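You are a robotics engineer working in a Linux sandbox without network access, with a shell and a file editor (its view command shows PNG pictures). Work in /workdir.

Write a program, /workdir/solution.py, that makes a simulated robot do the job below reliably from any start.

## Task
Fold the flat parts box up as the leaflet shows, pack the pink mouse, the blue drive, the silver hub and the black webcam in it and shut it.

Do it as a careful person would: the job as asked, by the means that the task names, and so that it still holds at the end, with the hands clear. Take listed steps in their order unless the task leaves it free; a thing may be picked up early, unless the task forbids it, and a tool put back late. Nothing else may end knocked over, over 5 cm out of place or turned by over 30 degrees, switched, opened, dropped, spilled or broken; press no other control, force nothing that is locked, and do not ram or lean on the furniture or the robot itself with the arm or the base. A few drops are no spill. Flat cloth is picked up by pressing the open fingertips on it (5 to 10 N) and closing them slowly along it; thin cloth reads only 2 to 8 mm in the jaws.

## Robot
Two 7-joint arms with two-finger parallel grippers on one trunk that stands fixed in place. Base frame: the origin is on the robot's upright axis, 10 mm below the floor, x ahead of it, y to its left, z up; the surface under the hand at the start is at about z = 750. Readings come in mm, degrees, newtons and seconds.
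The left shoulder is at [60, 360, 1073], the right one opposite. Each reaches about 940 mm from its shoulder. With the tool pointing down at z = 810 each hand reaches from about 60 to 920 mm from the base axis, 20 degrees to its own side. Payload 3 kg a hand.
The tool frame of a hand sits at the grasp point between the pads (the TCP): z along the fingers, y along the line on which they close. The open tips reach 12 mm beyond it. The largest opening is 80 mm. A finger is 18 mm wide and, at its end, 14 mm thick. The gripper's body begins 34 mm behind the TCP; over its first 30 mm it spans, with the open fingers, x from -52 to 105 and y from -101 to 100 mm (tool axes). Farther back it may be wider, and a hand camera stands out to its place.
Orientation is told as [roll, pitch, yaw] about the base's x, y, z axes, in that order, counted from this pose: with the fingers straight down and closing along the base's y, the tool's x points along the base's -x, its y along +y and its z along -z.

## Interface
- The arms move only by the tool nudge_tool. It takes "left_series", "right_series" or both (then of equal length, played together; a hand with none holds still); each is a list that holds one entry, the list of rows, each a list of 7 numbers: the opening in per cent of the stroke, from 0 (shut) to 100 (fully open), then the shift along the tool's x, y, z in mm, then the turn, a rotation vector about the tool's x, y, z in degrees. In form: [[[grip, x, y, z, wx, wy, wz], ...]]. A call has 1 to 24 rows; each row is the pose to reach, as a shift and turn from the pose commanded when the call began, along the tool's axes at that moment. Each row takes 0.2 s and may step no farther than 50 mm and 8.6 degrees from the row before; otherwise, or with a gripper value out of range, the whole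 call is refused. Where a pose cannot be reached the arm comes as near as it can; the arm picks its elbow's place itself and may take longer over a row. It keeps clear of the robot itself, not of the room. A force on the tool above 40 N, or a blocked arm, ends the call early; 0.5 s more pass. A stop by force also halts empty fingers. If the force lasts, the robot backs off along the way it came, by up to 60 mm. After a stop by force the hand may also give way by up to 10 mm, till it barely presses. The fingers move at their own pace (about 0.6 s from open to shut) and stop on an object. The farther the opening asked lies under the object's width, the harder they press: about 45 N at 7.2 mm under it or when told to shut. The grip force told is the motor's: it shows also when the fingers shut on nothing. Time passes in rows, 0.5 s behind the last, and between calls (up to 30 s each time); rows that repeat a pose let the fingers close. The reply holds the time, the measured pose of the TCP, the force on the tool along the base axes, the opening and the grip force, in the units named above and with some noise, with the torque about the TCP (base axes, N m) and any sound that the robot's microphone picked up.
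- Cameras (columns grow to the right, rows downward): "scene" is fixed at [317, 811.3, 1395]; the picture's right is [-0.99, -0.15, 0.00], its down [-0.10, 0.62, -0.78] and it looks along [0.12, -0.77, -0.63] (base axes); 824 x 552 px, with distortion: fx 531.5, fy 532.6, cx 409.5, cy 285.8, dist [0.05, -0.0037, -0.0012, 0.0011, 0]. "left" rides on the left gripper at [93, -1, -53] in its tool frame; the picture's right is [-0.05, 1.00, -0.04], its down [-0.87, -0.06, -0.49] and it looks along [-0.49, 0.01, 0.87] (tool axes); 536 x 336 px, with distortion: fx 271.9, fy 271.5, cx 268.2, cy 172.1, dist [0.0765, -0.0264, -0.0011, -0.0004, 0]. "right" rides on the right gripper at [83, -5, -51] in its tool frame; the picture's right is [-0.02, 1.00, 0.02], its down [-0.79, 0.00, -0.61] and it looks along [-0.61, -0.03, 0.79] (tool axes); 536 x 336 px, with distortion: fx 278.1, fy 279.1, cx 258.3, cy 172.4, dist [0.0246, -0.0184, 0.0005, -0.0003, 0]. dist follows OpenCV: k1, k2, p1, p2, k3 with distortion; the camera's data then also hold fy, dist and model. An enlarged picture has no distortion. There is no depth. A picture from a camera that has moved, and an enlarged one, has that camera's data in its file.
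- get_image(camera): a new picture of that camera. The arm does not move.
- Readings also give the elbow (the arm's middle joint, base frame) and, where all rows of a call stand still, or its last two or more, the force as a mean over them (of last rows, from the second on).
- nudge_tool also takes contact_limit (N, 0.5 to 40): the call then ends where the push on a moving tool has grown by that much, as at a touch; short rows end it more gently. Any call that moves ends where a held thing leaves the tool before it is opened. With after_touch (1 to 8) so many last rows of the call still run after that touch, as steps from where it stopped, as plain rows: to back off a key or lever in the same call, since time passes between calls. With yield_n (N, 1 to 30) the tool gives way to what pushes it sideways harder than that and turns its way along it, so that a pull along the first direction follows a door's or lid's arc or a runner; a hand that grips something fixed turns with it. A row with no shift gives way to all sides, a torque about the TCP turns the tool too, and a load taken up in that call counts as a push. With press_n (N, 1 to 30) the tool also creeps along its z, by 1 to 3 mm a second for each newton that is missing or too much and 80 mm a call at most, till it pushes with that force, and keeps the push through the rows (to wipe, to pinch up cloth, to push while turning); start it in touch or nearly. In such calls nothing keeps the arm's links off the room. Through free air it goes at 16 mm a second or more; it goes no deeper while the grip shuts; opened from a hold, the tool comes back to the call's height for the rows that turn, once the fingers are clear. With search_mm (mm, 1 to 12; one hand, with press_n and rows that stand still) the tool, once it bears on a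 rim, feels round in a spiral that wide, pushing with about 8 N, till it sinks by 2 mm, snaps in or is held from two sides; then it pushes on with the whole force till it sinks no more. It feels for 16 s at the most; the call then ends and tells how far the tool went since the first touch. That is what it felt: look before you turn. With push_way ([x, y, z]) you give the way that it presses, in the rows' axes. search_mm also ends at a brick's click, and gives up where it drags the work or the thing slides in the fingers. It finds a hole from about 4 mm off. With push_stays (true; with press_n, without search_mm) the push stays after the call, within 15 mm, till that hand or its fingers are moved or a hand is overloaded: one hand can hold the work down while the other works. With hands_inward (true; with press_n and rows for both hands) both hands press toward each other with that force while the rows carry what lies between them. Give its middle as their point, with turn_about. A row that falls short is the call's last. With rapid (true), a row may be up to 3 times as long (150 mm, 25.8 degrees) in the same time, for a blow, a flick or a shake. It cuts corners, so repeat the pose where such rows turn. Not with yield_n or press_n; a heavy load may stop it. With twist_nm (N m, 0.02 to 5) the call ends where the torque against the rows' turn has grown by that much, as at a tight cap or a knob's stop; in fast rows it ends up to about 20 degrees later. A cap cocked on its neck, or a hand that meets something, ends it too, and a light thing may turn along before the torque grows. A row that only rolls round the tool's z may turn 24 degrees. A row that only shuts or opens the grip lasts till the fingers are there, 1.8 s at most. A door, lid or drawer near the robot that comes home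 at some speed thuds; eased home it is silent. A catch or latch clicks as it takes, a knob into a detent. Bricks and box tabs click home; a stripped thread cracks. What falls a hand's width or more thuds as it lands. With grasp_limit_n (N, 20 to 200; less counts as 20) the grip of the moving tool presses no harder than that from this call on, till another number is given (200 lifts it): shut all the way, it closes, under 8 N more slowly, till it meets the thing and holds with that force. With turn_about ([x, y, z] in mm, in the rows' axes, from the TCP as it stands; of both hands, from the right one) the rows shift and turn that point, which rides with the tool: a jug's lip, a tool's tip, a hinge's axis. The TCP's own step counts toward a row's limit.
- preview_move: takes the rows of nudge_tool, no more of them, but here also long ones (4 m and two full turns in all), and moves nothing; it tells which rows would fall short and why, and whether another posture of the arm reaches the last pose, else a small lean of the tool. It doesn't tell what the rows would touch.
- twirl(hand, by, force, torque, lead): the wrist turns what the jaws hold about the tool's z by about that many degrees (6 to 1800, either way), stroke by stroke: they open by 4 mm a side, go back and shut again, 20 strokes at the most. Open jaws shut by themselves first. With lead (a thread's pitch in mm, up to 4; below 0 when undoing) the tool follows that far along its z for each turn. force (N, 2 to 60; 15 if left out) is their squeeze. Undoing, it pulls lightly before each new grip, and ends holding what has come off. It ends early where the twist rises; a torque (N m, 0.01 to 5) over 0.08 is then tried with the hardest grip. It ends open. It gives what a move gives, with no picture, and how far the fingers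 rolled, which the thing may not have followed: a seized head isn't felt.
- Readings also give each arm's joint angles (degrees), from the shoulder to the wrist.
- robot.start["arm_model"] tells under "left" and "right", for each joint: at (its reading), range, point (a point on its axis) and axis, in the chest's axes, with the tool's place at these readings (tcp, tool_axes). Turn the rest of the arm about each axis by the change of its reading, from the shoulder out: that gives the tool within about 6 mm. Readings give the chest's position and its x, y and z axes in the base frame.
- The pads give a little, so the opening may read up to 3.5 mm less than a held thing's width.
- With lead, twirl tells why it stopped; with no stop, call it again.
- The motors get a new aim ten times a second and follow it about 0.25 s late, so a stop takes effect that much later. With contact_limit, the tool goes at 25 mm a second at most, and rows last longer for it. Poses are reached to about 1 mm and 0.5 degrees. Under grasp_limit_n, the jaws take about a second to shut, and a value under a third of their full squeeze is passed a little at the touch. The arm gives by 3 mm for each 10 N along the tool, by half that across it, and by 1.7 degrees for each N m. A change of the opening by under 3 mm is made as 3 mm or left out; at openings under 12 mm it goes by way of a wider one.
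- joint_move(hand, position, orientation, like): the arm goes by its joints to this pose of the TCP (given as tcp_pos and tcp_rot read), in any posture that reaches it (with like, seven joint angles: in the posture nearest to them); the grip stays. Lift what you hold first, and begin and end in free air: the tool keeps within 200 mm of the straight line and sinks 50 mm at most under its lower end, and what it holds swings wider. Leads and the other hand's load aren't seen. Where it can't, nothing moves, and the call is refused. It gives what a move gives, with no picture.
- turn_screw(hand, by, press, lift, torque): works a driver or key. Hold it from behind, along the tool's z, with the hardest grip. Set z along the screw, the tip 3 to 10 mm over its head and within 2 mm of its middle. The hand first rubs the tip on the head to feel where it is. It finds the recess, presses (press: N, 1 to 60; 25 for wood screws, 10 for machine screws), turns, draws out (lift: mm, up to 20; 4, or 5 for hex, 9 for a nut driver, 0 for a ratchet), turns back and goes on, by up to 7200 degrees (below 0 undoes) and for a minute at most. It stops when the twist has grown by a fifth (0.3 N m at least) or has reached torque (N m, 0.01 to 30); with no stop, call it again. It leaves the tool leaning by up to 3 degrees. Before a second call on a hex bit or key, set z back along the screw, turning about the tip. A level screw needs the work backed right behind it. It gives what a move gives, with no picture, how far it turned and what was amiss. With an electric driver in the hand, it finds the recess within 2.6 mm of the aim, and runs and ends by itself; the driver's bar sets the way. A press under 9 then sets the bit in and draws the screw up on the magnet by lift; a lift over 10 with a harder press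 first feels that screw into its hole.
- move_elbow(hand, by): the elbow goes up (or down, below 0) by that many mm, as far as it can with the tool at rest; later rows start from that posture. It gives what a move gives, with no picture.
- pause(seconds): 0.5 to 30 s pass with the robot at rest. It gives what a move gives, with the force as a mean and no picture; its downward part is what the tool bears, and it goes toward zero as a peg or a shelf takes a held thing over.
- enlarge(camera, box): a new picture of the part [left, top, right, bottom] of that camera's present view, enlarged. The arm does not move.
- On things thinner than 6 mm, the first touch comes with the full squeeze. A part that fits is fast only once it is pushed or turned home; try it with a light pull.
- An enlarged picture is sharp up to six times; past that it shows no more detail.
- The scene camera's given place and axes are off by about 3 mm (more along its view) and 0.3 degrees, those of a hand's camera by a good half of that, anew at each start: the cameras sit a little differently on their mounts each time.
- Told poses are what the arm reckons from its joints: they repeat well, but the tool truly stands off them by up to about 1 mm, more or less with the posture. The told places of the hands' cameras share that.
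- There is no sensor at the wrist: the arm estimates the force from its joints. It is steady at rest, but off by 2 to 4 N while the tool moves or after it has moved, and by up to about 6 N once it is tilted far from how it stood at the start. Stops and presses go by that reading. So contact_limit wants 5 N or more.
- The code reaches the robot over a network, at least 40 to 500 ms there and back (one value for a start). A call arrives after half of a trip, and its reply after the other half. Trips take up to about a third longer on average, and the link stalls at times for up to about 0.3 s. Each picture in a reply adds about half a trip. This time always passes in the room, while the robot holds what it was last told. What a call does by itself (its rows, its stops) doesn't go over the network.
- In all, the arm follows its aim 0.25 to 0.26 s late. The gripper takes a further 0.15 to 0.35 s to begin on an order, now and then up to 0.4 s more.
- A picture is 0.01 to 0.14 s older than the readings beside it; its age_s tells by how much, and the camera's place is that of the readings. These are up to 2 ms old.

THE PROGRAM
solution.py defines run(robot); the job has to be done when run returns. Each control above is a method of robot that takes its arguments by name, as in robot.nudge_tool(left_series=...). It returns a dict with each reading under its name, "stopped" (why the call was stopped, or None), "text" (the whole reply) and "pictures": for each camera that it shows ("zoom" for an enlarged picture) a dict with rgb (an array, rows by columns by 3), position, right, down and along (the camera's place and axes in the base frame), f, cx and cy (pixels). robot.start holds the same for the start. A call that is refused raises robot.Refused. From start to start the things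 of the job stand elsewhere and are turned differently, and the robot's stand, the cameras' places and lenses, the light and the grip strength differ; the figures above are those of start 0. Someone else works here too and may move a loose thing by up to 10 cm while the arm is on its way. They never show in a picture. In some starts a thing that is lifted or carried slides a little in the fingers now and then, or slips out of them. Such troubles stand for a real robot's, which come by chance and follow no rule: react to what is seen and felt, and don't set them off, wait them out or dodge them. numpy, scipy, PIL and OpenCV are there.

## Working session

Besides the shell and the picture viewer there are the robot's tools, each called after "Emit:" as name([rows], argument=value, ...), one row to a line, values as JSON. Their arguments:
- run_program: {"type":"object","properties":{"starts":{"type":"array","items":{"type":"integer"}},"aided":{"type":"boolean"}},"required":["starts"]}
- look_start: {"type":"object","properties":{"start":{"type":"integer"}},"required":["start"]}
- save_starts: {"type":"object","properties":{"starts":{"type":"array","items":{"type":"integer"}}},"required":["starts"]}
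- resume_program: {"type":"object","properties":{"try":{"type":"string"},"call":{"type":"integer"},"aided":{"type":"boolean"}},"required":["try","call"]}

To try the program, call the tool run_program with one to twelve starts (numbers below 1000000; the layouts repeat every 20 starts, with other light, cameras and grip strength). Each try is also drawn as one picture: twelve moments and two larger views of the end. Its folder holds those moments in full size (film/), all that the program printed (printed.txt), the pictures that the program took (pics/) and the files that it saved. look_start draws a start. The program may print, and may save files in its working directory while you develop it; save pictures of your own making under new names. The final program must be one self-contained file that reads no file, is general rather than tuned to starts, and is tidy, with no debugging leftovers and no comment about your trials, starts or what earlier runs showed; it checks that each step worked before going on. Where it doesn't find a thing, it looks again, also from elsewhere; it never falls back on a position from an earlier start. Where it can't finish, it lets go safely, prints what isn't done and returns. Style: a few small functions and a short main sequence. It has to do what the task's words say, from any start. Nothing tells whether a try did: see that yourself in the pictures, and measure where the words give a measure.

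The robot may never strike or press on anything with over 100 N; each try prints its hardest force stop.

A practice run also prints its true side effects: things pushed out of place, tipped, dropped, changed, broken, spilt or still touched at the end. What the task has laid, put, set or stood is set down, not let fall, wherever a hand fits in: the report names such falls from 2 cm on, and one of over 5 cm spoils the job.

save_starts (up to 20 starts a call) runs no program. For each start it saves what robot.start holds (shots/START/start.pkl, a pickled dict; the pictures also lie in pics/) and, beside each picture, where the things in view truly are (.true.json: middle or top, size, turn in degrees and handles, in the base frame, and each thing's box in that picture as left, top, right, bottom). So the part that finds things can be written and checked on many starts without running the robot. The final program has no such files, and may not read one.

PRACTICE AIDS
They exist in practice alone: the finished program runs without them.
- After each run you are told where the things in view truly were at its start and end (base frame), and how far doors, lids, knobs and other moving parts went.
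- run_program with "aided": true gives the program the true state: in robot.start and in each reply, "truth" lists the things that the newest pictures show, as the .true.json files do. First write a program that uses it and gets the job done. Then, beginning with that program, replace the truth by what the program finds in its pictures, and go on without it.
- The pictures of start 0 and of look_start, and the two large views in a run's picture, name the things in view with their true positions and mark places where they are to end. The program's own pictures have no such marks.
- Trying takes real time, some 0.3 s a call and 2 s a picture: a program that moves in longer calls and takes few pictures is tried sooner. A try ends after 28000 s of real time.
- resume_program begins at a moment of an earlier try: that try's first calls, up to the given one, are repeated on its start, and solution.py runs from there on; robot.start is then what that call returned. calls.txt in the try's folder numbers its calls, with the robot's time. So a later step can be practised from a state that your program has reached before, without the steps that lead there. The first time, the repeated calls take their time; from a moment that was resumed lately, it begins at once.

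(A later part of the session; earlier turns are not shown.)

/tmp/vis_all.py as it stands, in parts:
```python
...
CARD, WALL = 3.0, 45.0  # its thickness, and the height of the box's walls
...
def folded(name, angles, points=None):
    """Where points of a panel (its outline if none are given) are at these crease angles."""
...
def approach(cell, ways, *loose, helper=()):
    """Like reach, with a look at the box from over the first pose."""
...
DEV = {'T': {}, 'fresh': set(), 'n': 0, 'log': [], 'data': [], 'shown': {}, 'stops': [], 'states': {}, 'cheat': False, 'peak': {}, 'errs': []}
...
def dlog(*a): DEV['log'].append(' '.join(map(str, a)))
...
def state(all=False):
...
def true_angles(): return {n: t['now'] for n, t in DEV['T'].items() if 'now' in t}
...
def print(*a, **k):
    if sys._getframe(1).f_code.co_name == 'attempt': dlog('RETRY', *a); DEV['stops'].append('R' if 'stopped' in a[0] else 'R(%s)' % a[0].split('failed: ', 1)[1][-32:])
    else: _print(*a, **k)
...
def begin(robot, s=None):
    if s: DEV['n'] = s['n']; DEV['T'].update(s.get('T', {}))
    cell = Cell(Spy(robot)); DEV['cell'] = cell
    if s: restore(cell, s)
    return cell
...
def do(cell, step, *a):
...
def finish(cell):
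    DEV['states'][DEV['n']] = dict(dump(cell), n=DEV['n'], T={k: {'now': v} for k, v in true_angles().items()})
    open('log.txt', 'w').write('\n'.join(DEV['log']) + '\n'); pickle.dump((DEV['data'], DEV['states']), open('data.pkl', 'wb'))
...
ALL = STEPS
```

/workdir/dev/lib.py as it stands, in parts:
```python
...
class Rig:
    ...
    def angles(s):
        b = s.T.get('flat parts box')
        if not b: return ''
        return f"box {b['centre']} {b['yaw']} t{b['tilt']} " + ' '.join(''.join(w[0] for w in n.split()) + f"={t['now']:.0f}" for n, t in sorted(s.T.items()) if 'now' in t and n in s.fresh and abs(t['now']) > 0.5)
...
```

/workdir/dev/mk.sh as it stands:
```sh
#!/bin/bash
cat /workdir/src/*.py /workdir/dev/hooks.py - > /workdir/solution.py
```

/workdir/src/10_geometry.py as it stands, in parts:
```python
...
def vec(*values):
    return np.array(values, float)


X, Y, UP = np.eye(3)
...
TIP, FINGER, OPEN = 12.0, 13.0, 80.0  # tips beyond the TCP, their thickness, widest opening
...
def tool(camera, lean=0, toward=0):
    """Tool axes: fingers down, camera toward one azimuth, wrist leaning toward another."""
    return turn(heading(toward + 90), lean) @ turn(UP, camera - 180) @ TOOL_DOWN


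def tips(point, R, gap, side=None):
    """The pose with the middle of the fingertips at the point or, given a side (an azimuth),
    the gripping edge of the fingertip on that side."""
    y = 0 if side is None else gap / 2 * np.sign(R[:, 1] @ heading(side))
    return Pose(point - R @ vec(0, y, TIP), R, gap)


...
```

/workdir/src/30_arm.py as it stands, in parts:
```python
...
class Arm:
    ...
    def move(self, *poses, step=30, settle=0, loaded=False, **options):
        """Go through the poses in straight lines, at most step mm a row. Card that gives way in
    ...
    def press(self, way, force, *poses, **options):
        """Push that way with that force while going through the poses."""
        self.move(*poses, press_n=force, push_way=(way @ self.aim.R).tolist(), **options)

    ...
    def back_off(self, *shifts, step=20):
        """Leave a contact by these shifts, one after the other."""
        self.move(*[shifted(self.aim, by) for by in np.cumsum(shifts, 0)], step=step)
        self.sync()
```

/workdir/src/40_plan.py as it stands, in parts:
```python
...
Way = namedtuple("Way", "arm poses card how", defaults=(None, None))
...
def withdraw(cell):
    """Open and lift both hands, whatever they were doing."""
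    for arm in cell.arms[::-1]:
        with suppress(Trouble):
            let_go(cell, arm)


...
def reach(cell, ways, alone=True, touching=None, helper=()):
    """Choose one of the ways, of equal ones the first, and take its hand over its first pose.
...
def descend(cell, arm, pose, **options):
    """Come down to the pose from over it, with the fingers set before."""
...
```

```bash
cd /workdir; for s in 48 62 72 14; do echo "--- $s"; sed -n '/===== left side/,$p' runs/118_start$s/log.txt | grep -v '^  why' | cut -c1-150 | head -48; done
```

```text
--- 48
===== left side
#30 stand_by r -58,-590,280 ln0 F2,0,-0 g80.0:0N 
#31 reach l 55,24,230 ln0 F-1,-0,0 g40.0:0N 
   way 4 of 12
#33 views_ove l 55,25,110 ln0 F-1,-0,-1 g80.0:0N 
#34 LOOK True {'ls': -1} 
#35 descend l 55,24,110 ln14 F-1,1,0 g80.0:0N 
#36 descend l 55,24,110 ln14 F-1,0,1 g80.0:0N 
#37 descend l 55,25,28 ln14 F-1,1,1 g80.0:0N 
#38 descend l 55,25,5 ln14 F-2,0,4 g80.0:0N 
#39 pin_floor l 56,24,5 ln14 F-7,2,20 g80.0:0N 
#40 reach r -120,-104,110 ln2 F1,-0,-0 g80.0:0N 
   way 0 of 2
#41 descend r -121,-104,110 ln2 F2,-0,-0 g80.0:0N 
#42 descend r -120,-104,110 ln2 F2,-0,0 g80.0:0N 
#43 descend r -121,-104,27 ln2 F1,0,0 g80.0:0N 
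#44 descend r -121,-104,3 ln2 F1,-0,-1 g80.0:0N 
#45 raise_sid r -121,-96,1 ln2 F-1,-9,4 g80.0:0N box+1,+1,+0.5
#46 raise_sid r -121,-83,37 ln1 F-1,-7,4 g80.0:0N box+1,+2,-0.5 lfe=38
#47 raise_sid r -166,-106,47 ln2 F2,-0,-0 g80.0:0N box+1,+2,-0.5 lfe=14
#48 raise_sid r -166,-137,1 ln0 F1,1,0 g23.8:0N box+1,+2,-0.5
#49 raise_sid r -153,-136,2 ln0 F1,1,-1 g23.8:0N box+1,+1,-0.5
#50 raise_sid r -148,-138,1 ln0 F-8,-5,0 g22.9:0N box+3,+1,+0.5
#51 raise_sid r -145,-138,11 ln5 F-7,-3,-2 g23.2:0N box+4,+1,+0.5 lfe=18 ls=7
#52 raise_sid r -140,-138,21 ln13 F-8,-3,-1 g23.2:0N box+6,+0,+1.5 lfe=29 ls=12
#53 raise_sid r -134,-137,31 ln20 F-6,-1,-1 g23.5:0N box+7,+0,+2.5 lfe=36 ls=19
#54 raise_sid r -160,-137,32 ln20 F3,1,0 g23.8:0N box+7,+0,+2.5 lfe=15 ls=4
#55 raise_sid r -170,-45,0 ln0 F1,-1,-0 g23.8:0N box+7,+0,+2.5
#56 raise_sid r -156,-45,1 ln0 F3,-0,0 g23.8:0N box+6,+0,+2.5
#57 raise_sid r -147,-45,0 ln0 F-9,1,1 g23.8:0N box+6,+0,+2.5
#58 raise_sid r -130,-46,32 ln0 F-11,-5,5 g22.9:0N box+8,-1,+2.5 ls=50
#59 raise_sid r -95,-45,36 ln0 F-5,0,1 g23.8:0N box+8,-1,+2.5 ls=101
   !! right hand out of reach, approached as far as the arm can: row 8 (row 8: the arm would meet the other arm; sho
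#60 let_go r -97,-44,36 ln0 F-4,-1,0 g31.6:0N box+8,-1,+2.5 ls=98
#61 rise r -94,-45,48 ln0 F1,1,-1 g31.6:0N box+7,-1,+2.5 ls=53
   !! right hand out of reach, approached as far as the arm can: row 2 (row 2: the arm would meet the other arm; sho
   !! stopped in row 3 (left hand): 40 N 
#62 rise l 60,24,109 ln13 F-0,-0,-0 g80.0:0N box+7,-1,+2.5
===== right side
#63 rise r -95,-45,110 ln0 F1,-0,-2 g31.6:0N box+7,-1,+2.5
--- 62
===== left side
#27 stand_by r -384,-518,280 ln0 F2,-2,2 g80.0:0N 
#28 reach l 55,24,230 ln0 F-1,0,-0 g40.2:0N 
   way 0 of 12
#30 views_ove l 55,25,109 ln0 F-1,1,0 g80.0:0N 
#31 LOOK True {'ls': -1} 
#32 descend l 55,25,110 ln0 F-1,1,0 g80.0:0N 
#33 descend l 55,25,110 ln0 F-1,1,0 g80.0:0N 
#34 descend l 55,25,28 ln0 F-0,-0,-0 g80.0:0N 
#35 descend l 56,25,3 ln0 F-1,0,-0 g80.0:0N 
#36 pin_floor l 56,24,3 ln0 F-6,5,19 g80.0:0N 
#37 reach r -120,-169,110 ln0 F1,-0,1 g80.0:0N 
   way 0 of 2
#38 descend r -120,-169,110 ln0 F1,-0,1 g24.2:0N 
#39 descend r -120,-169,110 ln0 F1,-0,1 g24.2:0N 
#40 descend r -120,-169,27 ln0 F2,-2,2 g24.2:0N 
#41 descend r -121,-169,2 ln0 F1,-1,1 g24.2:0N 
#42 raise_sid r -121,-161,0 ln0 F-0,-10,2 g22.6:0N 
#43 raise_sid r -121,-148,37 ln0 F-1,-9,4 g23.0:0N box+2,-0,-0.6 lfe=39
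#44 raise_sid r -165,-170,46 ln0 F2,-1,0 g24.2:0N box+2,-0,-0.6 lfe=15
#45 raise_sid r -167,-137,1 ln0 F1,-2,0 g24.2:0N box+2,-0,-0.6
#46 raise_sid r -153,-136,1 ln0 F-0,-1,1 g24.2:0N box+2,-0,-0.6
#47 raise_sid r -151,-138,0 ln0 F-8,-4,3 g23.4:0N box+3,-1,-0.6
#48 raise_sid r -148,-138,10 ln5 F-7,-5,-0 g23.8:0N box+4,-1,+0.4 lfe=19 ls=7
#49 raise_sid r -144,-137,20 ln13 F-7,-4,0 g23.8:0N box+5,-1,+0.4 lfe=29 ls=13
#50 raise_sid r -139,-136,30 ln20 F-6,-1,1 g24.2:1N box+5,-1,+0.4 lfe=34 ls=21
#51 raise_sid r -166,-137,31 ln20 F1,-3,1 g24.2:0N box+5,-1,+0.4 lfe=15 ls=6
#52 raise_sid r -169,-45,1 ln1 F1,-3,0 g24.2:0N box+5,-1,+0.4
#53 raise_sid r -155,-45,1 ln1 F0,-1,-1 g24.2:0N box+5,-1,+0.4
#54 raise_sid r -150,-45,1 ln1 F-8,-1,0 g24.2:0N box+5,-1,+0.4 ls=4
#55 raise_sid r -134,-45,32 ln1 F-13,-2,8 g23.8:0N box+6,-2,+1.4 ls=50
#56 raise_sid r -109,-44,41 ln0 F-3,-0,2 g24.2:0N box+6,-2,+1.4 ls=86
   !! right hand out of reach, approached as far as the arm can: row 6 (row 6: the arm would meet the other arm; sho
#57 let_go r -111,-45,41 ln0 F-1,-3,-0 g32.0:0N box+6,-2,+1.4 ls=84
#58 rise r -110,-45,42 ln0 F-1,-2,-2 g32.0:0N box+6,-2,+1.4
   !! right hand out of reach, approached as far as the arm can: row 1 (row 1: the arm would meet the other arm; sho
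#59 rise l 55,26,98 ln0 F-1,1,-1 g80.0:0N box+25,+2,+2.4 ls=46
===== right side
#60 rise r -109,-45,111 ln0 F0,-2,-1 g32.0:0N box+25,+2,+2.4
#61 stand_by r -383,-518,280 ln0 F1,-3,0 g32.0:0N box+25,+2,+2.4
#62 rise l 55,25,110 ln0 F0,1,-0 g80.0:0N box+25,+2,+2.4
#63 reach l -55,25,230 ln0 F-1,-0,-0 g80.0:0N box+25,+2,+2.4
   way 5 of 12
#65 views_ove l -55,25,110 ln0 F0,-1,-1 g80.0:0N box+25,+2,+2.4
#66 LOOK False {'rs': 0} 
#67 reach l -55,25,230 ln0 F-1,1,-2 g80.0:0N 
   way 5 of 12
#69 views_ove l -55,25,109 ln0 F1,1,-0 g80.0:0N 
--- 72
===== left side
#29 stand_by r 14,-740,280 ln0 F2,2,-1 g80.0:0N 
#30 reach l 55,25,230 ln0 F-0,1,-1 g39.9:0N 
   way 4 of 12
#32 views_ove l 55,25,110 ln0 F-1,-1,1 g80.0:0N 
#33 LOOK True {'ls': 2} 
#34 descend l 55,25,110 ln14 F-0,1,-0 g80.0:0N 
#35 descend l 55,25,110 ln14 F-0,1,-0 g80.0:0N 
#36 descend l 55,25,28 ln14 F-2,0,3 g80.0:0N 
#37 descend l 56,25,5 ln14 F-3,0,6 g79.8:0N 
#38 pin_floor l 56,25,5 ln14 F-7,3,22 g79.8:0N 
#39 reach r -121,-104,110 ln2 F1,1,1 g80.0:0N 
   way 0 of 2
#40 descend r -121,-104,110 ln2 F1,0,1 g80.0:0N 
#41 descend r -121,-104,110 ln2 F1,0,1 g80.0:0N 
#42 descend r -120,-104,28 ln2 F-1,-1,1 g80.0:0N 
#43 descend r -120,-104,3 ln2 F2,1,-0 g80.0:0N 
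#44 raise_sid r -120,-95,2 ln2 F1,-5,5 g80.0:0N 
#45 raise_sid r -120,-82,38 ln1 F1,-5,3 g80.0:0N box+0,+2,-0.6 lfe=38
#46 raise_sid r -165,-106,47 ln2 F1,1,1 g80.0:0N box+0,+2,-0.6 lfe=13
#47 raise_sid r -168,-137,1 ln0 F2,2,-1 g23.5:0N box+0,+2,-0.6
#48 raise_sid r -153,-137,1 ln0 F-1,0,-1 g23.5:0N box+0,+2,-0.6
#49 raise_sid r -149,-139,1 ln0 F-9,-2,1 g23.1:0N box+2,+2,+0.4
#50 raise_sid r -146,-138,11 ln5 F-7,-1,-0 g23.3:0N box+4,+2,+1.4 lfe=20 ls=6
#51 raise_sid r -141,-137,23 ln13 F-6,-2,0 g23.3:0N box+5,+1,+1.4 lfe=30 ls=12
#52 raise_sid r -135,-137,32 ln20 F-6,0,-1 g23.3:0N box+6,-1,+2.4 lfe=39 ls=18
#53 raise_sid r -162,-137,33 ln20 F3,2,0 g23.5:0N box+6,-1,+2.4 lfe=15 ls=3
#54 raise_sid r -170,-45,1 ln0 F1,1,-1 g23.5:0N box+6,-1,+2.4
#55 raise_sid r -156,-45,1 ln0 F0,1,1 g23.5:0N box+6,-1,+2.4
#56 raise_sid r -148,-45,0 ln0 F-7,0,1 g23.3:0N box+6,-1,+2.4
#57 raise_sid r -132,-45,33 ln1 F-9,-2,4 g23.1:0N box+6,-1,+2.4 ls=50
#58 raise_sid r -83,-44,32 ln1 F-0,-0,1 g23.7:0N box+14,+0,+3.4 lfe=2 ls=114
   !! stopped in row 11 (left hand): 40 N 
#59 let_go r -83,-44,30 ln1 F-0,2,-1 g31.5:0N box+27,+6,+4.4 lfe=7 ls=90
#60 rise r -83,-44,110 ln1 F1,1,-1 g31.5:0N box+33,+5,+5.4 ls=66
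#61 rise l 58,27,102 ln13 F-2,-0,-0 g80.0:0N box+33,+5,+5.4
   !! left hand out of reach, approached as far as the arm can: row 6 (row 6: the arm would meet the other arm; shor
===== right side
#62 stand_by r -11,-208,131 ln0 F0,2,-0 g31.5:0N box+33,+5,+5.4
#63 stand_by r 15,-740,280 ln0 F2,0,0 g31.5:0N box+33,+5,+5.4
#64 rise l 58,26,110 ln13 F-0,1,-2 g80.0:0N box+33,+5,+5.4
#65 reach l -55,26,229 ln0 F0,-1,-0 g80.0:0N box+33,+5,+5.4
   way 1 of 12
#67 views_ove l -56,25,110 ln0 F-1,0,0 g80.0:0N box+33,+5,+5.4
#68 LOOK False {'rs': 0} 
#69 reach l -55,25,230 ln0 F-2,-0,-1 g80.0:0N 
   way 1 of 12
#71 views_ove l -55,26,110 ln0 F-1,1,0 g80.0:0N 
--- 14
===== left side
#29 stand_by r 74,-677,280 ln0 F-3,-0,-1 g79.9:0N 
#30 reach l 55,25,230 ln0 F2,1,2 g40.0:0N 
   way 4 of 12
#32 views_ove l 55,25,110 ln0 F1,-1,-0 g79.9:0N 
#33 LOOK True {'ls': -1} 
#34 descend l 54,25,110 ln14 F0,2,0 g79.9:0N 
#35 descend l 54,25,110 ln14 F1,1,0 g79.9:0N 
#36 descend l 55,25,28 ln14 F0,2,1 g79.9:0N 
#37 descend l 55,25,5 ln14 F-3,1,7 g79.9:0N 
#38 pin_floor l 55,25,5 ln14 F-7,2,20 g79.9:0N 
#39 reach r -121,-104,110 ln2 F-3,-2,-1 g79.9:0N 
   way 0 of 2
#40 descend r -121,-105,110 ln2 F-3,-2,-1 g79.9:0N 
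#41 descend r -121,-105,110 ln2 F-3,-1,-1 g79.9:0N 
#42 descend r -120,-104,28 ln2 F-1,-1,-2 g79.9:0N 
#43 descend r -120,-104,3 ln2 F-2,-1,-1 g79.9:0N 
#44 raise_sid r -120,-95,2 ln2 F-1,-6,4 g79.9:0N 
#45 raise_sid r -120,-82,37 ln2 F-4,-5,2 g79.9:0N box+1,+1,-0.9 lfe=37
#46 raise_sid r -165,-106,47 ln2 F-2,-0,-2 g79.9:0N box+1,+1,-0.9 lfe=13
#47 raise_sid r -168,-137,1 ln0 F-1,0,-0 g23.8:0N box+1,+1,-0.9
#48 raise_sid r -154,-136,1 ln0 F-1,-0,-1 g23.8:0N box+2,+1,-0.9
#49 raise_sid r -149,-138,1 ln0 F-8,-1,1 g23.0:0N box+3,+2,+0.1
#50 raise_sid r -147,-138,11 ln5 F-5,-2,-1 g23.4:0N box+4,+1,+0.1 lfe=21 ls=6
#51 raise_sid r -143,-137,22 ln13 F-8,-1,1 g23.4:0N box+5,-0,+1.1 lfe=32 ls=10
#52 raise_sid r -138,-137,31 ln20 F-8,-1,-1 g23.4:0N box+6,-2,+2.1 lfe=39 ls=15
#53 raise_sid r -165,-137,32 ln20 F-0,-1,2 g23.8:0N box+6,-2,+2.1 lfe=15 ls=-0
#54 raise_sid r -170,-45,1 ln0 F-1,-0,-1 g23.8:0N box+6,-2,+2.1
#55 raise_sid r -156,-46,1 ln0 F-3,-2,-1 g23.8:0N box+6,-1,+2.1
#56 raise_sid r -148,-45,1 ln0 F-4,-1,-1 g23.8:1N box+6,-1,+2.1
#57 raise_sid r -131,-45,35 ln0 F-0,1,-2 g23.8:0N box+6,-1,+2.1
#58 raise_sid r -87,-45,31 ln0 F-3,-0,0 g23.8:0N box+6,-1,+2.1
   !! right hand out of reach, approached as far as the arm can: row 11 (row 11: the arm would meet the other arm; s
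#59 let_go r -87,-45,31 ln0 F-3,0,0 g31.7:0N box+6,-1,+2.1
#60 rise r -87,-45,34 ln0 F-2,0,-0 g31.7:0N box+6,-1,+2.1
   !! right hand out of reach, approached as far as the arm can: row 1 (row 1: the arm would meet the other arm; sho
#61 rise l 54,25,101 ln14 F-0,1,-1 g79.9:0N box+5,-1,+2.1
===== right side
#62 rise r -87,-45,79 ln0 F-1,-0,-1 g31.7:0N box+5,-1,+2.1
   !! right hand out of reach, approached as far as the arm can: row 3 (row 3: the arm would meet the other arm; sho
#63 rise r -87,-45,79 ln0 F-2,-0,-1 g31.7:0N box+5,-1,+2.1
   !! right hand out of reach, approached as far as the arm can: row 1 (row 1: the arm would meet the other arm; sho
#64 rise l 55,25,110 ln14 F1,1,0 g79.9:0N box+5,-1,+2.1
```

```bash
cd /workdir
for s in 64 73 75 77 60 56; do echo "--- $s"; sed -n '/===== lift_left_si/,/===== flatten/p' runs/115_start$s/log.txt | grep -E 'lift_left|grip_card' | cut -c1-120 | head -8; done
cat > /tmp/new2.py <<'E'
def at_left_edge(camera, angle, below, out=0, lean=0):
    R = tool(camera, lean, 180)
    edge = folded("left side", {"left side": angle}, [(-146.5, -12, 0)])[0]
    return tips(edge - out * X + below * R[:, 2], R, 14 + 2 * FINGER, 0)._replace(gap=14)

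def raise_left_side(cell):
    holder, arm = cell.arms
    A = lambda: '%.0f/%.0f' % (DEV['peak'].get('left side', 0), true_angles()['left side']); out = []
    ways = [Way(arm, [at_left_edge(c, 0, -1, 8), at_left_edge(c, 45, 0), at_left_edge(c, 85, 10, 0, 15)], how=c) for c in (-90, 90)]
    pins = [Way(holder, [tips(vec(x, 12, CARD + 0.1 * lean), tool(camera, lean, camera % 180 if camera % 180 < 90 else camera % 180 - 180), OPEN)])
            for x, lean, camera in product((15, 35), (15, 25), (0, 30, 180, -150))]
    pin, = approach(cell, pins, helper=ways[0].poses).poses
    descend(cell, holder, pin)
    holder.press(-UP, 26, settle=8, push_stays=True)
    c = reach(cell, ways, alone=False).how
    descend(cell, arm, at_left_edge(c, 0, -1, 8))
    arm.move(at_left_edge(c, 0, 0.7, 5, -1), at_left_edge(c, 0, 0.7, -2, -1), step=3)
    arm.press(X, 16, settle=6)
    arm.aim = at_left_edge(c, 0, 0.7, 0, -1)
    for a in ((8, 16), (24, 32)):
        arm.press(X, 16 if a[0] < 20 else 13, *[at_left_edge(c, b, 0.7, 0, -1) for b in a], step=3); out.append(A())
    arm.move(at_left_edge(c, 45, 0.7, 0, -1), step=4); out.append(A())
    arm.back_off(-35 * X); out.append(A())
    arm.move(at_left_edge(c, 15, 9, 14), settle=2)
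    arm.move(*[at_left_edge(c, a, 9, -2, (a - 15) / 4.7) for a in range(15, 86, 10)], step=5); out.append(A())
    arm.back_off(-35 * X); out.append(A())
    print(' | '.join(out), state())
    cell.angles['left side'] = 43
    withdraw(cell)
def run(robot):
    cell = begin(robot)
    for s in ALL[:1]: do(cell, *s)
    DEV['step'] = 'x'; dlog('===== left side')
    try: raise_left_side(cell)
    except Trouble as e: print(str(e)[:100]); withdraw(cell)
    finish(cell)
E
dev/mk.sh < /tmp/new2.py; cat dev/dry.py | head -40
```

```text
--- 64
===== lift_left_si
#212 grip_card l 102,55,28 ln10 F-1,-0,2 g2.9:38N rs=90
#213 lift_left l 101,64,45 ln25 F0,1,-0 g2.9:39N box-0,+4,-0.4 TILT15 bw=3 l=11
#219 lift_left r -126,-42,67 ln38 F-7,-2,-1 g6.6:8N box+3,+5,+0.6 TILT14 ls=32 rs=93
#220 grip_card r -126,-42,67 ln38 F-6,-2,-1 g6.6:8N box+3,+5,+0.6 TILT14
#221 lift_left r -115,-41,72 ln29 F-2,0,1 g2.2:38N box+2,+4,+0.6 TILT14 ls=60 rs=90
#222 lift_left r -116,-41,72 ln29 F-0,1,0 g36.3:0N box+1,+4,+0.6 TILT14 ls=46
#223 lift_left r -133,-42,143 ln29 F0,1,-2 g36.3:0N box-0,+4,+0.6 TILT14
--- 73
===== lift_left_si
#134 grip_card l 102,55,26 ln10 F2,-1,1 g2.7:44N rs=90
#135 lift_left l 102,64,43 ln25 F1,-1,1 g2.7:44N box-0,+6,-0.3 TILT15 bw=3 lbe=2 l=11
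#141 lift_left r -122,-43,67 ln39 F-2,-3,-0 g2.4:44N box+1,+6,+0.7 TILT13 ls=48
#142 grip_card r -122,-43,67 ln39 F-2,-3,-0 g2.2:44N box+1,+6,+0.7 TILT13
#143 lift_left r -116,-41,72 ln29 F-4,-3,-1 g2.2:44N box+2,+6,+0.7 TILT13 ls=60
#144 lift_left r -115,-41,72 ln29 F-1,-2,1 g36.2:0N box-0,+5,-0.3 TILT13 ls=46
#145 lift_left r -133,-42,142 ln29 F-1,-1,-0 g36.2:0N box-0,+6,-0.3 TILT13 l=10
--- 75
===== lift_left_si
#184 grip_card l 102,55,27 ln10 F0,0,-1 g2.9:39N rs=90
#185 lift_left l 101,64,43 ln25 F-0,2,-2 g2.9:39N box-1,+4,-0.4 TILT15 bw=3 lbe=2 l=12
#191 lift_left r -125,-42,67 ln38 F-6,-1,2 g6.5:8N box+3,+7,+0.6 TILT14 ls=33 rs=92
#192 grip_card r -125,-42,67 ln38 F-5,-1,2 g6.5:8N box+3,+7,+0.6 TILT14
#193 lift_left r -115,-41,71 ln29 F0,2,0 g2.3:39N box+1,+5,+0.6 TILT14 ls=60 rs=90
#194 lift_left r -115,-41,72 ln29 F1,2,1 g36.3:0N box+0,+4,+0.6 TILT14 ls=46
#195 lift_left r -132,-42,142 ln29 F0,1,0 g36.3:0N box-1,+4,+0.6 TILT14
--- 77
===== lift_left_si
#134 grip_card l 101,54,30 ln10 F-2,-1,8 g2.4:24N rs=89
#135 lift_left l 102,64,45 ln25 F1,-2,-2 g2.4:24N box-0,+4,+0.2 TILT14 bw=3 lbe=3 l=12
#141 lift_left r -123,-42,68 ln39 F-2,-1,0 g3.0:24N box+2,+5,+0.2 TILT14 lbe=1 ls=45 rs=92
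#142 grip_card r -122,-42,67 ln39 F-2,-1,0 g2.7:24N box+2,+4,+0.2 TILT14 ls=47
#143 lift_left r -116,-41,72 ln29 F-3,-2,-1 g2.4:24N box+1,+4,+0.2 TILT13 ls=61
#144 lift_left r -115,-41,72 ln29 F1,0,-1 g36.5:0N box-0,+4,+0.2 TILT13 ls=46 rs=90
#145 lift_left r -132,-42,142 ln29 F0,0,-2 g36.5:0N box-0,+4,+0.2 TILT13
--- 60
===== lift_left_si
#152 grip_card l 101,55,26 ln10 F-0,-0,1 g2.9:33N box-0,-3,-0.2 rs=90
#153 lift_left l 102,64,45 ln25 F0,-0,-2 g2.9:33N box-1,+2,-0.2 TILT15 bw=3 l=11
#159 lift_left r -124,-43,67 ln39 F-7,-4,-1 g2.3:32N box+1,+3,+0.8 TILT13 ls=48
#160 grip_card r -124,-43,67 ln39 F-7,-4,-1 g2.3:32N box+1,+3,+0.8 TILT13
#161 lift_left r -116,-41,73 ln29 F-7,-5,-0 g2.1:33N box+2,+4,+0.8 TILT13 ls=62
#162 lift_left r -115,-41,72 ln29 F-3,-3,-1 g36.1:0N box-1,+3,-0.2 TILT13 ls=47
#163 lift_left r -132,-43,142 ln29 F-0,-1,-1 g36.1:0N box-1,+3,-0.2 TILT13 l=8
--- 56
===== lift_left_si
#160 grip_card l 102,55,31 ln10 F-1,3,9 g2.2:44N rs=90
#161 lift_left l 102,64,46 ln24 F2,1,3 g2.2:44N box-0,+3,-0.6 TILT14 bw=3 lbe=3 l=12
#167 lift_left r -125,-42,67 ln39 F-9,-5,3 g6.9:7N box+4,+5,-0.6 TILT14 lbe=1 ls=30 rs=94 rw=2
#168 grip_card r -125,-43,67 ln39 F-9,-4,2 g6.9:7N box+5,+5,+0.4 TILT14
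#169 lift_left r -115,-42,72 ln29 F-2,-3,2 g2.2:42N box+2,+2,+0.4 TILT14 ls=59 rs=92
#170 lift_left r -115,-41,72 ln29 F-0,-2,2 g36.3:0N box-0,+2,+0.4 TILT14 ls=46 rs=90
#171 lift_left r -132,-42,142 ln29 F-2,-2,0 g36.3:0N box-0,+2,+0.4 TILT14
exec(open('/workdir/dev/fake.py').read())
V=int(sys.argv[2]) if len(sys.argv)>2 else 0
def one(n):
    F=Fake(n); c=F.cell; out=[]
    for st in ALL[1:]:
        out+=dry(F,[st],V)
        if st[0] in (raise_front_wall, raise_back_wall): out.append('w'+''.join([l.split()[1] for l in DEV['log'] if ' way' in l][:1]))
        if st[0] is place_box: out.append('(%.0f %.0f %.0f)'%(*c.box.origin[:2],c.box.yaw))
    return n,out
import multiprocessing as mp
for n,o in mp.get_context('fork').Pool(1 if V else 2).imap(one,eval(sys.argv[1])): print(n,*o,flush=True)
```

Emit:
run_program(starts=[14,48,62,72], aided=true)

```text
start 14: the program ran to its end; ended at 120 s after 56 calls; force stops 0; side effects: none; picture: runs/119_start14/film.png
truly, at the start (base frame, mm): flat parts box middle [458.0, 160.0, 745.0], turned -8.0 degrees; pink mouse middle [379.0, -285.0, 759.0], turned -151.0 degrees; flat parts box inside top [459.0, 162.0, 746.0], turned -8.0 degrees; blue drive middle [465.0, -179.0, 752.0], turned 73.0 degrees; silver hub middle [340.0, -162.0, 752.0], turned 83.0 degrees; black webcam middle [654.0, -156.0, 756.0], turned 141.0 degrees; box leaflet middle [772.0, 241.0, 876.0], turned -85.0 degrees; flat parts box right side middle [581.0, 143.0, 745.0], turned to 0.0 degrees (shut 90.0, open 0.0); flat parts box right back ear middle [596.0, 246.0, 745.0], turned to 0.0 degrees (shut 90.0, open 0.0); flat parts box right front ear middle [566.0, 37.0, 745.0], turned to -0.0 degrees (shut 90.0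, open 0.0); flat parts box back wall middle [473.0, 263.0, 745.0], turned to -0.0 degrees (shut 90.0, open 0.0); flat parts box front wall middle [444.0, 57.0, 745.0], turned to -0.0 degrees (shut 90.0, open 0.0); flat parts box right lid wing middle [600.0, 348.0, 745.0], turned to 0.0 degrees (shut 90.0, open 0.0); flat parts box wall top middle [440.0, 31.0, 745.0], turned to -0.0 degrees (shut 90.0, open 0.0); flat parts box inner wall middle [437.0, 6.0, 745.0], turned to 0.0 degrees (shut 90.0, open 0.0); flat parts box lid middle [487.0, 361.0, 745.0], turned to 0.0 degrees (shut 90.0, open 0.0)
truly, at the end (base frame, mm): flat parts box middle [463.0, 160.0, 745.0], turned -8.0 degrees; flat parts box inside top [463.0, 161.0, 746.0], turned -8.0 degrees; flat parts box left side middle [345.0, 176.0, 759.0], turned to 38.9 degrees (shut 90.0, open 0.0); flat parts box back wall middle [477.0, 263.0, 745.0], turned to 0.0 degrees (shut 90.0, open 0.0); flat parts box left front ear middle [331.0, 70.0, 759.0], turned to 0.0 degrees (shut 90.0, open 0.0); flat parts box right side middle [586.0, 143.0, 745.0], turned to 0.0 degrees (shut 90.0, open 0.0); flat parts box front wall middle [449.0, 56.0, 745.0], turned to 0.0 degrees (shut 90.0, open 0.0); flat parts box left back ear middle [359.0, 278.0, 759.0], turned to 0.0 degrees (shut 90.0, open 0.0); flat parts box right back ear middle [600.0, 245.0, 745.0], turned to 0.0 degrees (shut 90.0, open 0.0); flat parts box wall top middle [446.0, 31.0, 745.0], turned to -0.0 degrees (shut 90.0, open 0.0); flat parts box right front ear middle [572.0, 37.0, 745.0], turned to 0.0 degrees (shut 90.0, open 0.0); flat parts box inner wall middle [442.0, 5.0, 745.0], turned to -0.0 degrees (shut 90.0, open 0.0);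 flat parts box lid middle [491.0, 361.0, 745.0], turned to -0.0 degrees (shut 90.0, open 0.0); flat parts box right lid wing middle [604.0, 348.0, 745.0], turned to 0.0 degrees (shut 90.0, open 0.0); flat parts box left lid wing middle [378.0, 379.0, 745.0], turned to 0.0 degrees (shut 90.0, open 0.0); box leaflet middle [772.0, 241.0, 876.0], turned -85.0 degrees
truly, parts that move: flat parts box right side turns from 90 (shut) to 0 (open) degrees: 0 at the start, 0 to 0 on the way, 0 at the end; flat parts box right back ear turns from 90 (shut) to 0 (open) degrees: 0 at the start, 0 to 0 on the way, 0 at the end; flat parts box right front ear turns from 90 (shut) to 0 (open) degrees: -0 at the start, -0 to -0 on the way, 0 at the end; flat parts box back wall turns from 90 (shut) to 0 (open) degrees: -0 at the start, -0 to -0 on the way, 0 at the end; flat parts box front wall turns from 90 (shut) to 0 (open) degrees: -0 at the start, -0 to -0 on the way, 0 at the end; flat parts box right lid wing turns from 90 (shut) to 0 (open) degrees: 0 at the start, 0 to 0 on the way, 0 at the end; flat parts box wall top turns from 90 (shut) to 0 (open) degrees: -0 at the start, -0 to -0 on the way, -0 at the end; flat parts box inner wall turns from 90 (shut) to 0 (open) degrees: 0 at the start, 0 to 0 on the way, -0 at the end
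11/11 | 27/27 | 43/43 | 43/17 | 82/82 | 82/39 box+5,-0,-0.2

start 48: the program ran to its end; ended at 92 s after 41 calls; force stops 0; side effects: none; picture: runs/119_start48/film.png
truly, at the start (base frame, mm): flat parts box middle [523.0, 68.0, 740.0], turned -2.0 degrees; pink mouse middle [435.0, -171.0, 755.0], turned -10.0 degrees; flat parts box inside top [523.0, 70.0, 741.0], turned -2.0 degrees; blue drive middle [351.0, -318.0, 747.0], turned -82.0 degrees; silver hub middle [607.0, -319.0, 747.0], turned 142.0 degrees; black webcam middle [309.0, -136.0, 752.0], turned -48.0 degrees; box leaflet middle [819.0, 76.0, 871.0], turned -94.0 degrees; flat parts box right back ear middle [650.0, 167.0, 740.0], turned to 0.0 degrees (shut 90.0, open 0.0); flat parts box right side middle [647.0, 64.0, 740.0], turned to 0.0 degrees (shut 90.0, open 0.0); flat parts box back wall middle [527.0, 172.0, 740.0], turned to -0.0 degrees (shut 90.0, open 0.0); flat parts box right lid wing middle [644.0, 270.0, 740.0], turned to 0.0 degrees (shut 90.0, open 0.0); flat parts box right front ear middle [643.0, -43.0, 740.0], turned to -0.0 degrees (shut 90.0, open 0.0); flat parts box lid middle [530.0, 271.0, 740.0], turned to 0.0 degrees (shut 90.0, open 0.0); flat parts box front wall middle [519.0, -36.0, 740.0], turned to -0.0 degrees (shut 90.0, open 0.0); flat parts box wall top middle [518.0, -62.0, 740.0], turned to -0.0 degrees (shut 90.0, open 0.0); flat parts box inner wall middle [517.0, -87.0, 740.0], turned to 0.0 degrees (shut 90.0, open 0.0)
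truly, at the end (base frame, mm): flat parts box middle [523.0, 68.0, 740.0], turned -2.0 degrees; pink mouse middle [435.0, -171.0, 755.0], turned -10.0 degrees; flat parts box inside top [523.0, 69.0, 741.0], turned -2.0 degrees; blue drive middle [351.0, -318.0, 747.0], turned -82.0 degrees; silver hub middle [607.0, -319.0, 747.0], turned 142.0 degrees; black webcam middle [309.0, -136.0, 752.0], turned -48.0 degrees; flat parts box back wall middle [527.0, 172.0, 740.0], turned to 0.0 degrees (shut 90.0, open 0.0); flat parts box right side middle [647.0, 63.0, 740.0], turned to 0.0 degrees (shut 90.0, open 0.0); flat parts box front wall middle [520.0, -37.0, 740.0], turned to 0.0 degrees (shut 90.0, open 0.0); flat parts box right back ear middle [651.0, 167.0, 740.0], turned to 0.0 degrees (shut 90.0, open 0.0); flat parts box wall top middle [519.0, -62.0, 740.0], turned to -0.0 degrees (shut 90.0, open 0.0); flat parts box left side middle [399.0, 72.0, 740.0], turned to 0.0 degrees (shut 90.0, open 0.0); flat parts box right front ear middle [643.0, -43.0, 740.0], turned to 0.0 degrees (shut 90.0, open 0.0); flat parts box inner wall middle [518.0, -88.0, 740.0], turned to -0.0 degrees (shut 90.0, open 0.0); flat parts box left back ear middle [403.0, 176.0, 740.0], turned to 0.0 degrees (shut 90.0, open 0.0); flat parts box left front ear middle [396.0, -35.0, 740.0], turned to 0.0 degrees (shut 90.0, open 0.0)
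truly, parts that move: flat parts box right back ear turns from 90 (shut) to 0 (open) degrees: 0 at the start, 0 to 0 on the way, 0 at the end; flat parts box right side turns from 90 (shut) to 0 (open) degrees: 0 at the start, 0 to 0 on the way, 0 at the end; flat parts box back wall turns from 90 (shut) to 0 (open) degrees: -0 at the start, -0 to -0 on the way, 0 at the end; flat parts box right lid wing turns from 90 (shut) to 0 (open) degrees: 0 at the start, 0 to 0 on the way, 0 at the end; flat parts box right front ear turns from 90 (shut) to 0 (open) degrees: -0 at the start, -0 to -0 on the way, 0 at the end; flat parts box lid turns from 90 (shut) to 0 (open) degrees: 0 at the start, 0 to 0 on the way, -0 at the end; flat parts box front wall turns from 90 (shut) to 0 (open) degrees: -0 at the start, -0 to -0 on the way, 0 at the end; flat parts box wall top turns from 90 (shut) to 0 (open) degrees: -0 at the start, -0 to -0 on the way, -0 at the end
the right arm finds no way: it found no way there; nothing moved

start 62: the program ran to its end; ended at 96 s after 38 calls; force stops 0; side effects: none; picture: runs/119_start62/film.png
truly, at the start (base frame, mm): flat parts box middle [616.0, 100.0, 738.0], turned 21.0 degrees; pink mouse middle [461.0, -157.0, 752.0], turned -139.0 degrees; flat parts box inside top [616.0, 102.0, 740.0], turned 21.0 degrees; blue drive middle [570.0, -201.0, 745.0], turned -138.0 degrees; silver hub middle [607.0, -281.0, 745.0], turned -22.0 degrees; black webcam middle [425.0, -291.0, 750.0], turned -49.0 degrees; flat parts box back wall middle [580.0, 198.0, 738.0], turned to -0.0 degrees (shut 90.0, open 0.0); flat parts box front wall middle [653.0, 2.0, 738.0], turned to -0.0 degrees (shut 90.0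, open 0.0); flat parts box right side middle [733.0, 144.0, 738.0], turned to 0.0 degrees (shut 90.0, open 0.0); flat parts box left side middle [500.0, 56.0, 738.0], turned to 0.0 degrees (shut 90.0, open 0.0); flat parts box wall top middle [662.0, -22.0, 738.0], turned to -0.0 degrees (shut 90.0, open 0.0); flat parts box right back ear middle [696.0, 241.0, 738.0], turned to 0.0 degrees (shut 90.0, open 0.0); flat parts box right front ear middle [770.0, 44.0, 738.0], turned to -0.0 degrees (shut 90.0, open 0.0); flat parts box inner wall middle [671.0, -46.0, 738.0], turned to 0.0 degrees (shut 90.0, open 0.0); flat parts box left back ear middle [464.0, 153.0, 738.0], turned to 0.0 degrees (shut 90.0, open 0.0); flat parts box left front ear middle [538.0, -44.0, 738.0], turned to -0.0 degrees (shut 90.0, open 0.0)
truly, at the end (base frame, mm): flat parts box middle [618.0, 99.0, 738.0], turned 21.0 degrees; pink mouse middle [461.0, -157.0, 752.0], turned -139.0 degrees; flat parts box inside top [617.0, 101.0, 740.0], turned 21.0 degrees; blue drive middle [570.0, -201.0, 745.0], turned -138.0 degrees; silver hub middle [607.0, -281.0, 745.0], turned -22.0 degrees; black webcam middle [425.0, -291.0, 750.0], turned -49.0 degrees; flat parts box back wall middle [581.0, 197.0, 739.0], turned to 0.0 degrees (shut 90.0, open 0.0); flat parts box right side middle [734.0, 143.0, 739.0], turned to 0.0 degrees (shut 90.0, open 0.0); flat parts box front wall middle [655.0, 2.0, 739.0], turned to 0.0 degrees (shut 90.0, open 0.0); flat parts box right back ear middle [697.0, 240.0, 739.0], turned to 0.0 degrees (shut 90.0, open 0.0); flat parts box left side middle [502.0, 56.0, 739.0], turned to 0.0 degrees (shut 90.0, open 0.0); flat parts box wall top middle [664.0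, -22.0, 739.0], turned to -0.0 degrees (shut 90.0, open 0.0); flat parts box right front ear middle [772.0, 43.0, 739.0], turned to 0.0 degrees (shut 90.0, open 0.0); flat parts box inner wall middle [673.0, -46.0, 739.0], turned to -0.0 degrees (shut 90.0, open 0.0); flat parts box left back ear middle [465.0, 153.0, 739.0], turned to 0.0 degrees (shut 90.0, open 0.0); flat parts box left front ear middle [539.0, -44.0, 739.0], turned to 0.0 degrees (shut 90.0, open 0.0)
truly, parts that move: flat parts box back wall turns from 90 (shut) to 0 (open) degrees: -0 at the start, -0 to -0 on the way, 0 at the end; flat parts box front wall turns from 90 (shut) to 0 (open) degrees: -0 at the start, -0 to -0 on the way, 0 at the end; flat parts box right side turns from 90 (shut) to 0 (open) degrees: 0 at the start, 0 to 0 on the way, 0 at the end; flat parts box left side turns from 90 (shut) to 0 (open) degrees: 0 at the start, 0 to 0 on the way, 0 at the end; flat parts box wall top turns from 90 (shut) to 0 (open) degrees: -0 at the start, -0 to -0 on the way, -0 at the end; flat parts box right back ear turns from 90 (shut) to 0 (open) degrees: 0 at the start, 0 to 0 on the way, 0 at the end; flat parts box right front ear turns from 90 (shut) to 0 (open) degrees: -0 at the start, -0 to -0 on the way, 0 at the end; flat parts box inner wall turns from 90 (shut) to 0 (open) degrees: 0 at the start, 0 to 0 on the way, -0 at the end
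the right arm finds no way: it found no way there; nothing moved

start 72: the program ran to its end; ended at 117 s after 56 calls; force stops 0; side effects: none; picture: runs/119_start72/film.png
truly, at the start (base frame, mm): flat parts box middle [391.0, 219.0, 740.0], turned 3.0 degrees; pink mouse middle [449.0, -101.0, 755.0], turned -125.0 degrees; flat parts box inside top [391.0, 221.0, 741.0], turned 3.0 degrees; blue drive middle [458.0, -7.0, 747.0], turned -22.0 degrees; silver hub middle [618.0, -48.0, 747.0], turned -4.0 degrees; black webcam middle [589.0, 109.0, 752.0], turned 20.0 degrees; flat parts box right lid wing middle [495.0, 430.0, 740.0], turned to 0.0 degrees (shut 90.0, open 0.0); flat parts box right back ear middle [510.0, 328.0, 740.0], turned to 0.0 degrees (shut 90.0, open 0.0); box leaflet middle [767.0, 303.0, 871.0], turned -76.0 degrees; flat parts box lid middle [381.0, 422.0, 740.0], turned to 0.0 degrees (shut 90.0, open 0.0); flat parts box lid flap middle [377.0, 516.0, 740.0], turned to 0.0 degrees (shut 90.0, open 0.0); flat parts box back wall middle [386.0, 323.0, 740.0], turned to -0.0 degrees (shut 90.0, open 0.0); flat parts box right side middle [515.0, 225.0, 740.0], turned to 0.0 degrees (shut 90.0, open 0.0); flat parts box left lid wing middle [267.0, 420.0, 740.0], turned to 0.0 degrees (shut 90.0, open 0.0)
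truly, at the end (base frame, mm): flat parts box middle [392.0, 219.0, 740.0], turned 3.0 degrees; pink mouse middle [449.0, -101.0, 755.0], turned -125.0 degrees; flat parts box inside top [392.0, 221.0, 742.0], turned 3.0 degrees; blue drive middle [458.0, -7.0, 747.0], turned -22.0 degrees; flat parts box left side middle [268.0, 213.0, 740.0], turned to 0.0 degrees (shut 90.0, open 0.0); flat parts box back wall middle [387.0, 323.0, 740.0], turned to -0.0 degrees (shut 90.0, open 0.0); flat parts box right side middle [516.0, 224.0, 740.0], turned to 0.0 degrees (shut 90.0, open 0.0); flat parts box left front ear middle [273.0, 107.0, 740.0], turned to 0.0 degrees (shut 90.0, open 0.0); flat parts box front wall middle [396.0, 115.0, 740.0], turned to 0.0 degrees (shut 90.0, open 0.0); flat parts box left back ear middle [263.0, 317.0, 740.0], turned to 0.0 degrees (shut 90.0, open 0.0); flat parts box right back ear middle [511.0, 328.0, 740.0], turned to 0.0 degrees (shut 90.0, open 0.0); flat parts box wall top middle [398.0, 89.0, 740.0], turned to -0.0 degrees (shut 90.0, open 0.0); flat parts box right front ear middle [520.0, 118.0, 740.0], turned to 0.0 degrees (shut 90.0, open 0.0); flat parts box inner wall middle [399.0, 64.0, 740.0], turned to -0.0 degrees (shut 90.0, open 0.0); flat parts box lid middle [383.0, 422.0, 740.0], turned to 0.0 degrees (shut 90.0, open 0.0); flat parts box right lid wing middle [497.0, 430.0, 740.0], turned to 0.0 degrees (shut 90.0, open 0.0)
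truly, parts that move: flat parts box right lid wing turns from 90 (shut) to 0 (open) degrees: 0 at the start, 0 to 0 on the way, 0 at the end; flat parts box right back ear turns from 90 (shut) to 0 (open) degrees: 0 at the start, 0 to 0 on the way, 0 at the end; flat parts box lid turns from 90 (shut) to 0 (open) degrees: 0 at the start, 0 to 0 on the way, 0 at the end; flat parts box lid flap turns from 90 (shut) to 0 (open) degrees: 0 at the start, 0 to 0 on the way, 0 at the end; flat parts box back wall turns from 90 (shut) to 0 (open) degrees: -0 at the start, -0 to -0 on the way, -0 at the end; flat parts box right side turns from 90 (shut) to 0 (open) degrees: 0 at the start, 0 to 0 on the way, 0 at the end; flat parts box left lid wing turns from 90 (shut) to 0 (open) degrees: 0 at the start, 0 to 0 on the way, 0 at the end; flat parts box left back ear turns from 90 (shut) to 0 (open) degrees: 0 at the start, 0 to 0 on the way, 0 at the end
0/0 | 0/0 | 0/0 | 0/0 | 0/0 | 0/0 box+1,+1,+0.5
```

```bash
cd /workdir; for s in 14 72 48 62; do echo "--- $s"; sed -n '/===== left side/,$p' runs/119_start$s/log.txt | grep -v 'descend.*110 \|LOOK\|views\|stand_by' | cut -c1-150 | head -24; done
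```

```text
--- 14
===== left side
#30 reach l 15,12,230 ln0 F2,1,0 g40.0:0N 
   way 4 of 16
#36 descend l 15,12,31 ln25 F-0,2,1 g79.9:0N box-2,-0,-0.2
#37 descend l 15,12,7 ln25 F-0,1,7 g79.9:0N box-2,-0,-0.2
#38 raise_lef l 16,12,6 ln25 F-7,3,26 g79.9:0N 
#39 reach r -74,-159,130 ln0 F-4,-1,-0 g79.9:0N 
#40 reach r -175,-12,110 ln0 F-0,1,-2 g79.9:0N 
   way 0 of 2
#43 descend r -174,-12,26 ln0 F-3,-1,-1 g13.7:0N 
#44 descend r -174,-12,1 ln0 F-1,-1,0 g13.7:0N 
#45 raise_lef r -168,-11,1 ln1 F-9,-3,5 g12.6:0N 
#46 raise_lef r -165,-12,1 ln1 F-15,-0,6 g11.9:0N 
#47 raise_lef r -160,-12,10 ln2 F-12,-2,-3 g12.2:0N box+4,-0,-0.2 ls=11
#48 raise_lef r -157,-12,22 ln1 F-12,-3,-2 g12.2:0N box+5,-0,-0.2 ls=27
#49 raise_lef r -150,-12,32 ln1 F-12,-3,3 g12.2:0N box+5,-0,-0.2 ls=43
#50 raise_lef r -180,-12,31 ln1 F-0,-1,0 g13.7:0N box+5,-0,-0.2 ls=17
#51 raise_lef r -179,-12,3 ln0 F-1,1,-1 g13.7:0N box+5,-0,-0.2
#52 raise_lef r -124,-11,34 ln15 F-8,-0,1 g13.3:0N box+5,-0,-0.2 ls=82
#53 raise_lef r -157,-12,33 ln15 F-1,0,-4 g13.7:0N box+5,-0,-0.2 ls=39
#54 let_go r -157,-12,33 ln15 F-1,-0,-3 g31.7:0N box+5,-0,-0.2
#55 rise r -158,-12,110 ln15 F-2,1,-3 g31.7:0N box+5,-0,-0.2
#56 rise l 15,12,100 ln25 F-0,1,-0 g79.9:0N box+3,+1,-0.2
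--- 72
===== left side
#30 reach l 15,12,230 ln0 F1,0,-1 g39.9:0N 
   way 4 of 16
#36 descend l 15,12,31 ln25 F-0,1,3 g80.0:0N 
#37 descend l 15,12,7 ln25 F-2,1,7 g80.0:0N 
#38 raise_lef l 15,12,6 ln25 F-6,3,25 g80.0:0N 
#39 reach r -178,-82,130 ln0 F1,1,0 g80.0:0N 
#40 reach r -175,-12,110 ln0 F2,1,-2 g80.0:0N 
   way 0 of 2
#41 descend r -175,-12,111 ln0 F2,2,-2 g13.7:0N 
#42 descend r -175,-12,111 ln0 F2,2,-2 g13.7:0N 
#43 descend r -175,-12,26 ln0 F1,1,2 g13.7:0N 
#44 descend r -174,-12,2 ln0 F-0,2,-1 g13.7:0N 
#45 raise_lef r -172,-11,0 ln1 F-14,2,0 g11.5:0N 
#46 raise_lef r -171,-11,0 ln1 F-16,1,1 g11.1:0N 
#47 raise_lef r -158,-12,12 ln1 F-1,1,-1 g13.7:0N box+1,+1,+0.5
#48 raise_lef r -124,-12,24 ln1 F1,1,-2 g13.7:0N box+1,+1,+0.5
#49 raise_lef r -118,-12,32 ln1 F-1,2,-1 g13.7:0N box+1,+1,+0.5
#50 raise_lef r -154,-12,32 ln1 F3,1,0 g13.7:0N box+1,+1,+0.5
#51 raise_lef r -179,-13,3 ln0 F2,-1,-1 g13.7:0N box+1,+1,+0.5
#52 raise_lef r -122,-12,33 ln15 F1,2,1 g13.7:0N box+1,+1,+0.5
#53 raise_lef r -157,-12,32 ln15 F0,3,1 g13.7:0N box+1,+1,+0.5
#54 let_go r -156,-12,33 ln15 F-0,2,0 g31.5:0N box+1,+1,+0.5
#55 rise r -156,-12,110 ln15 F0,0,0 g31.5:0N box+1,+1,+0.5
--- 48
===== left side
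#31 reach l 15,12,230 ln0 F-0,-1,1 g40.0:0N 
   way 0 of 16
#35 descend l 15,12,111 ln15 F-1,-0,0 g80.0:0N box-1,+2,+0.5
#36 descend l 15,12,111 ln15 F-1,-0,1 g80.0:0N box-1,+2,+0.5
#37 descend l 15,12,30 ln15 F-1,-1,1 g80.0:0N box-1,+2,+0.5
#38 descend l 16,12,5 ln15 F-2,-0,4 g80.0:0N box-1,+2,+0.5
#39 raise_lef l 16,12,5 ln15 F-8,3,25 g80.0:0N box-1,+2,+0.5
#41 rise l 15,13,100 ln15 F0,-0,0 g80.0:0N box-1,+2,+0.5
--- 62
===== left side
#28 reach l 15,12,230 ln0 F1,-0,0 g40.2:0N 
   way 0 of 16
#34 descend l 15,12,30 ln15 F-0,0,-0 g80.0:0N 
#35 descend l 15,12,5 ln15 F-0,-0,3 g80.0:0N 
#36 raise_lef l 16,11,5 ln14 F-7,5,26 g80.0:0N 
#38 rise l 15,13,98 ln15 F-1,0,-1 g80.0:0N 
```

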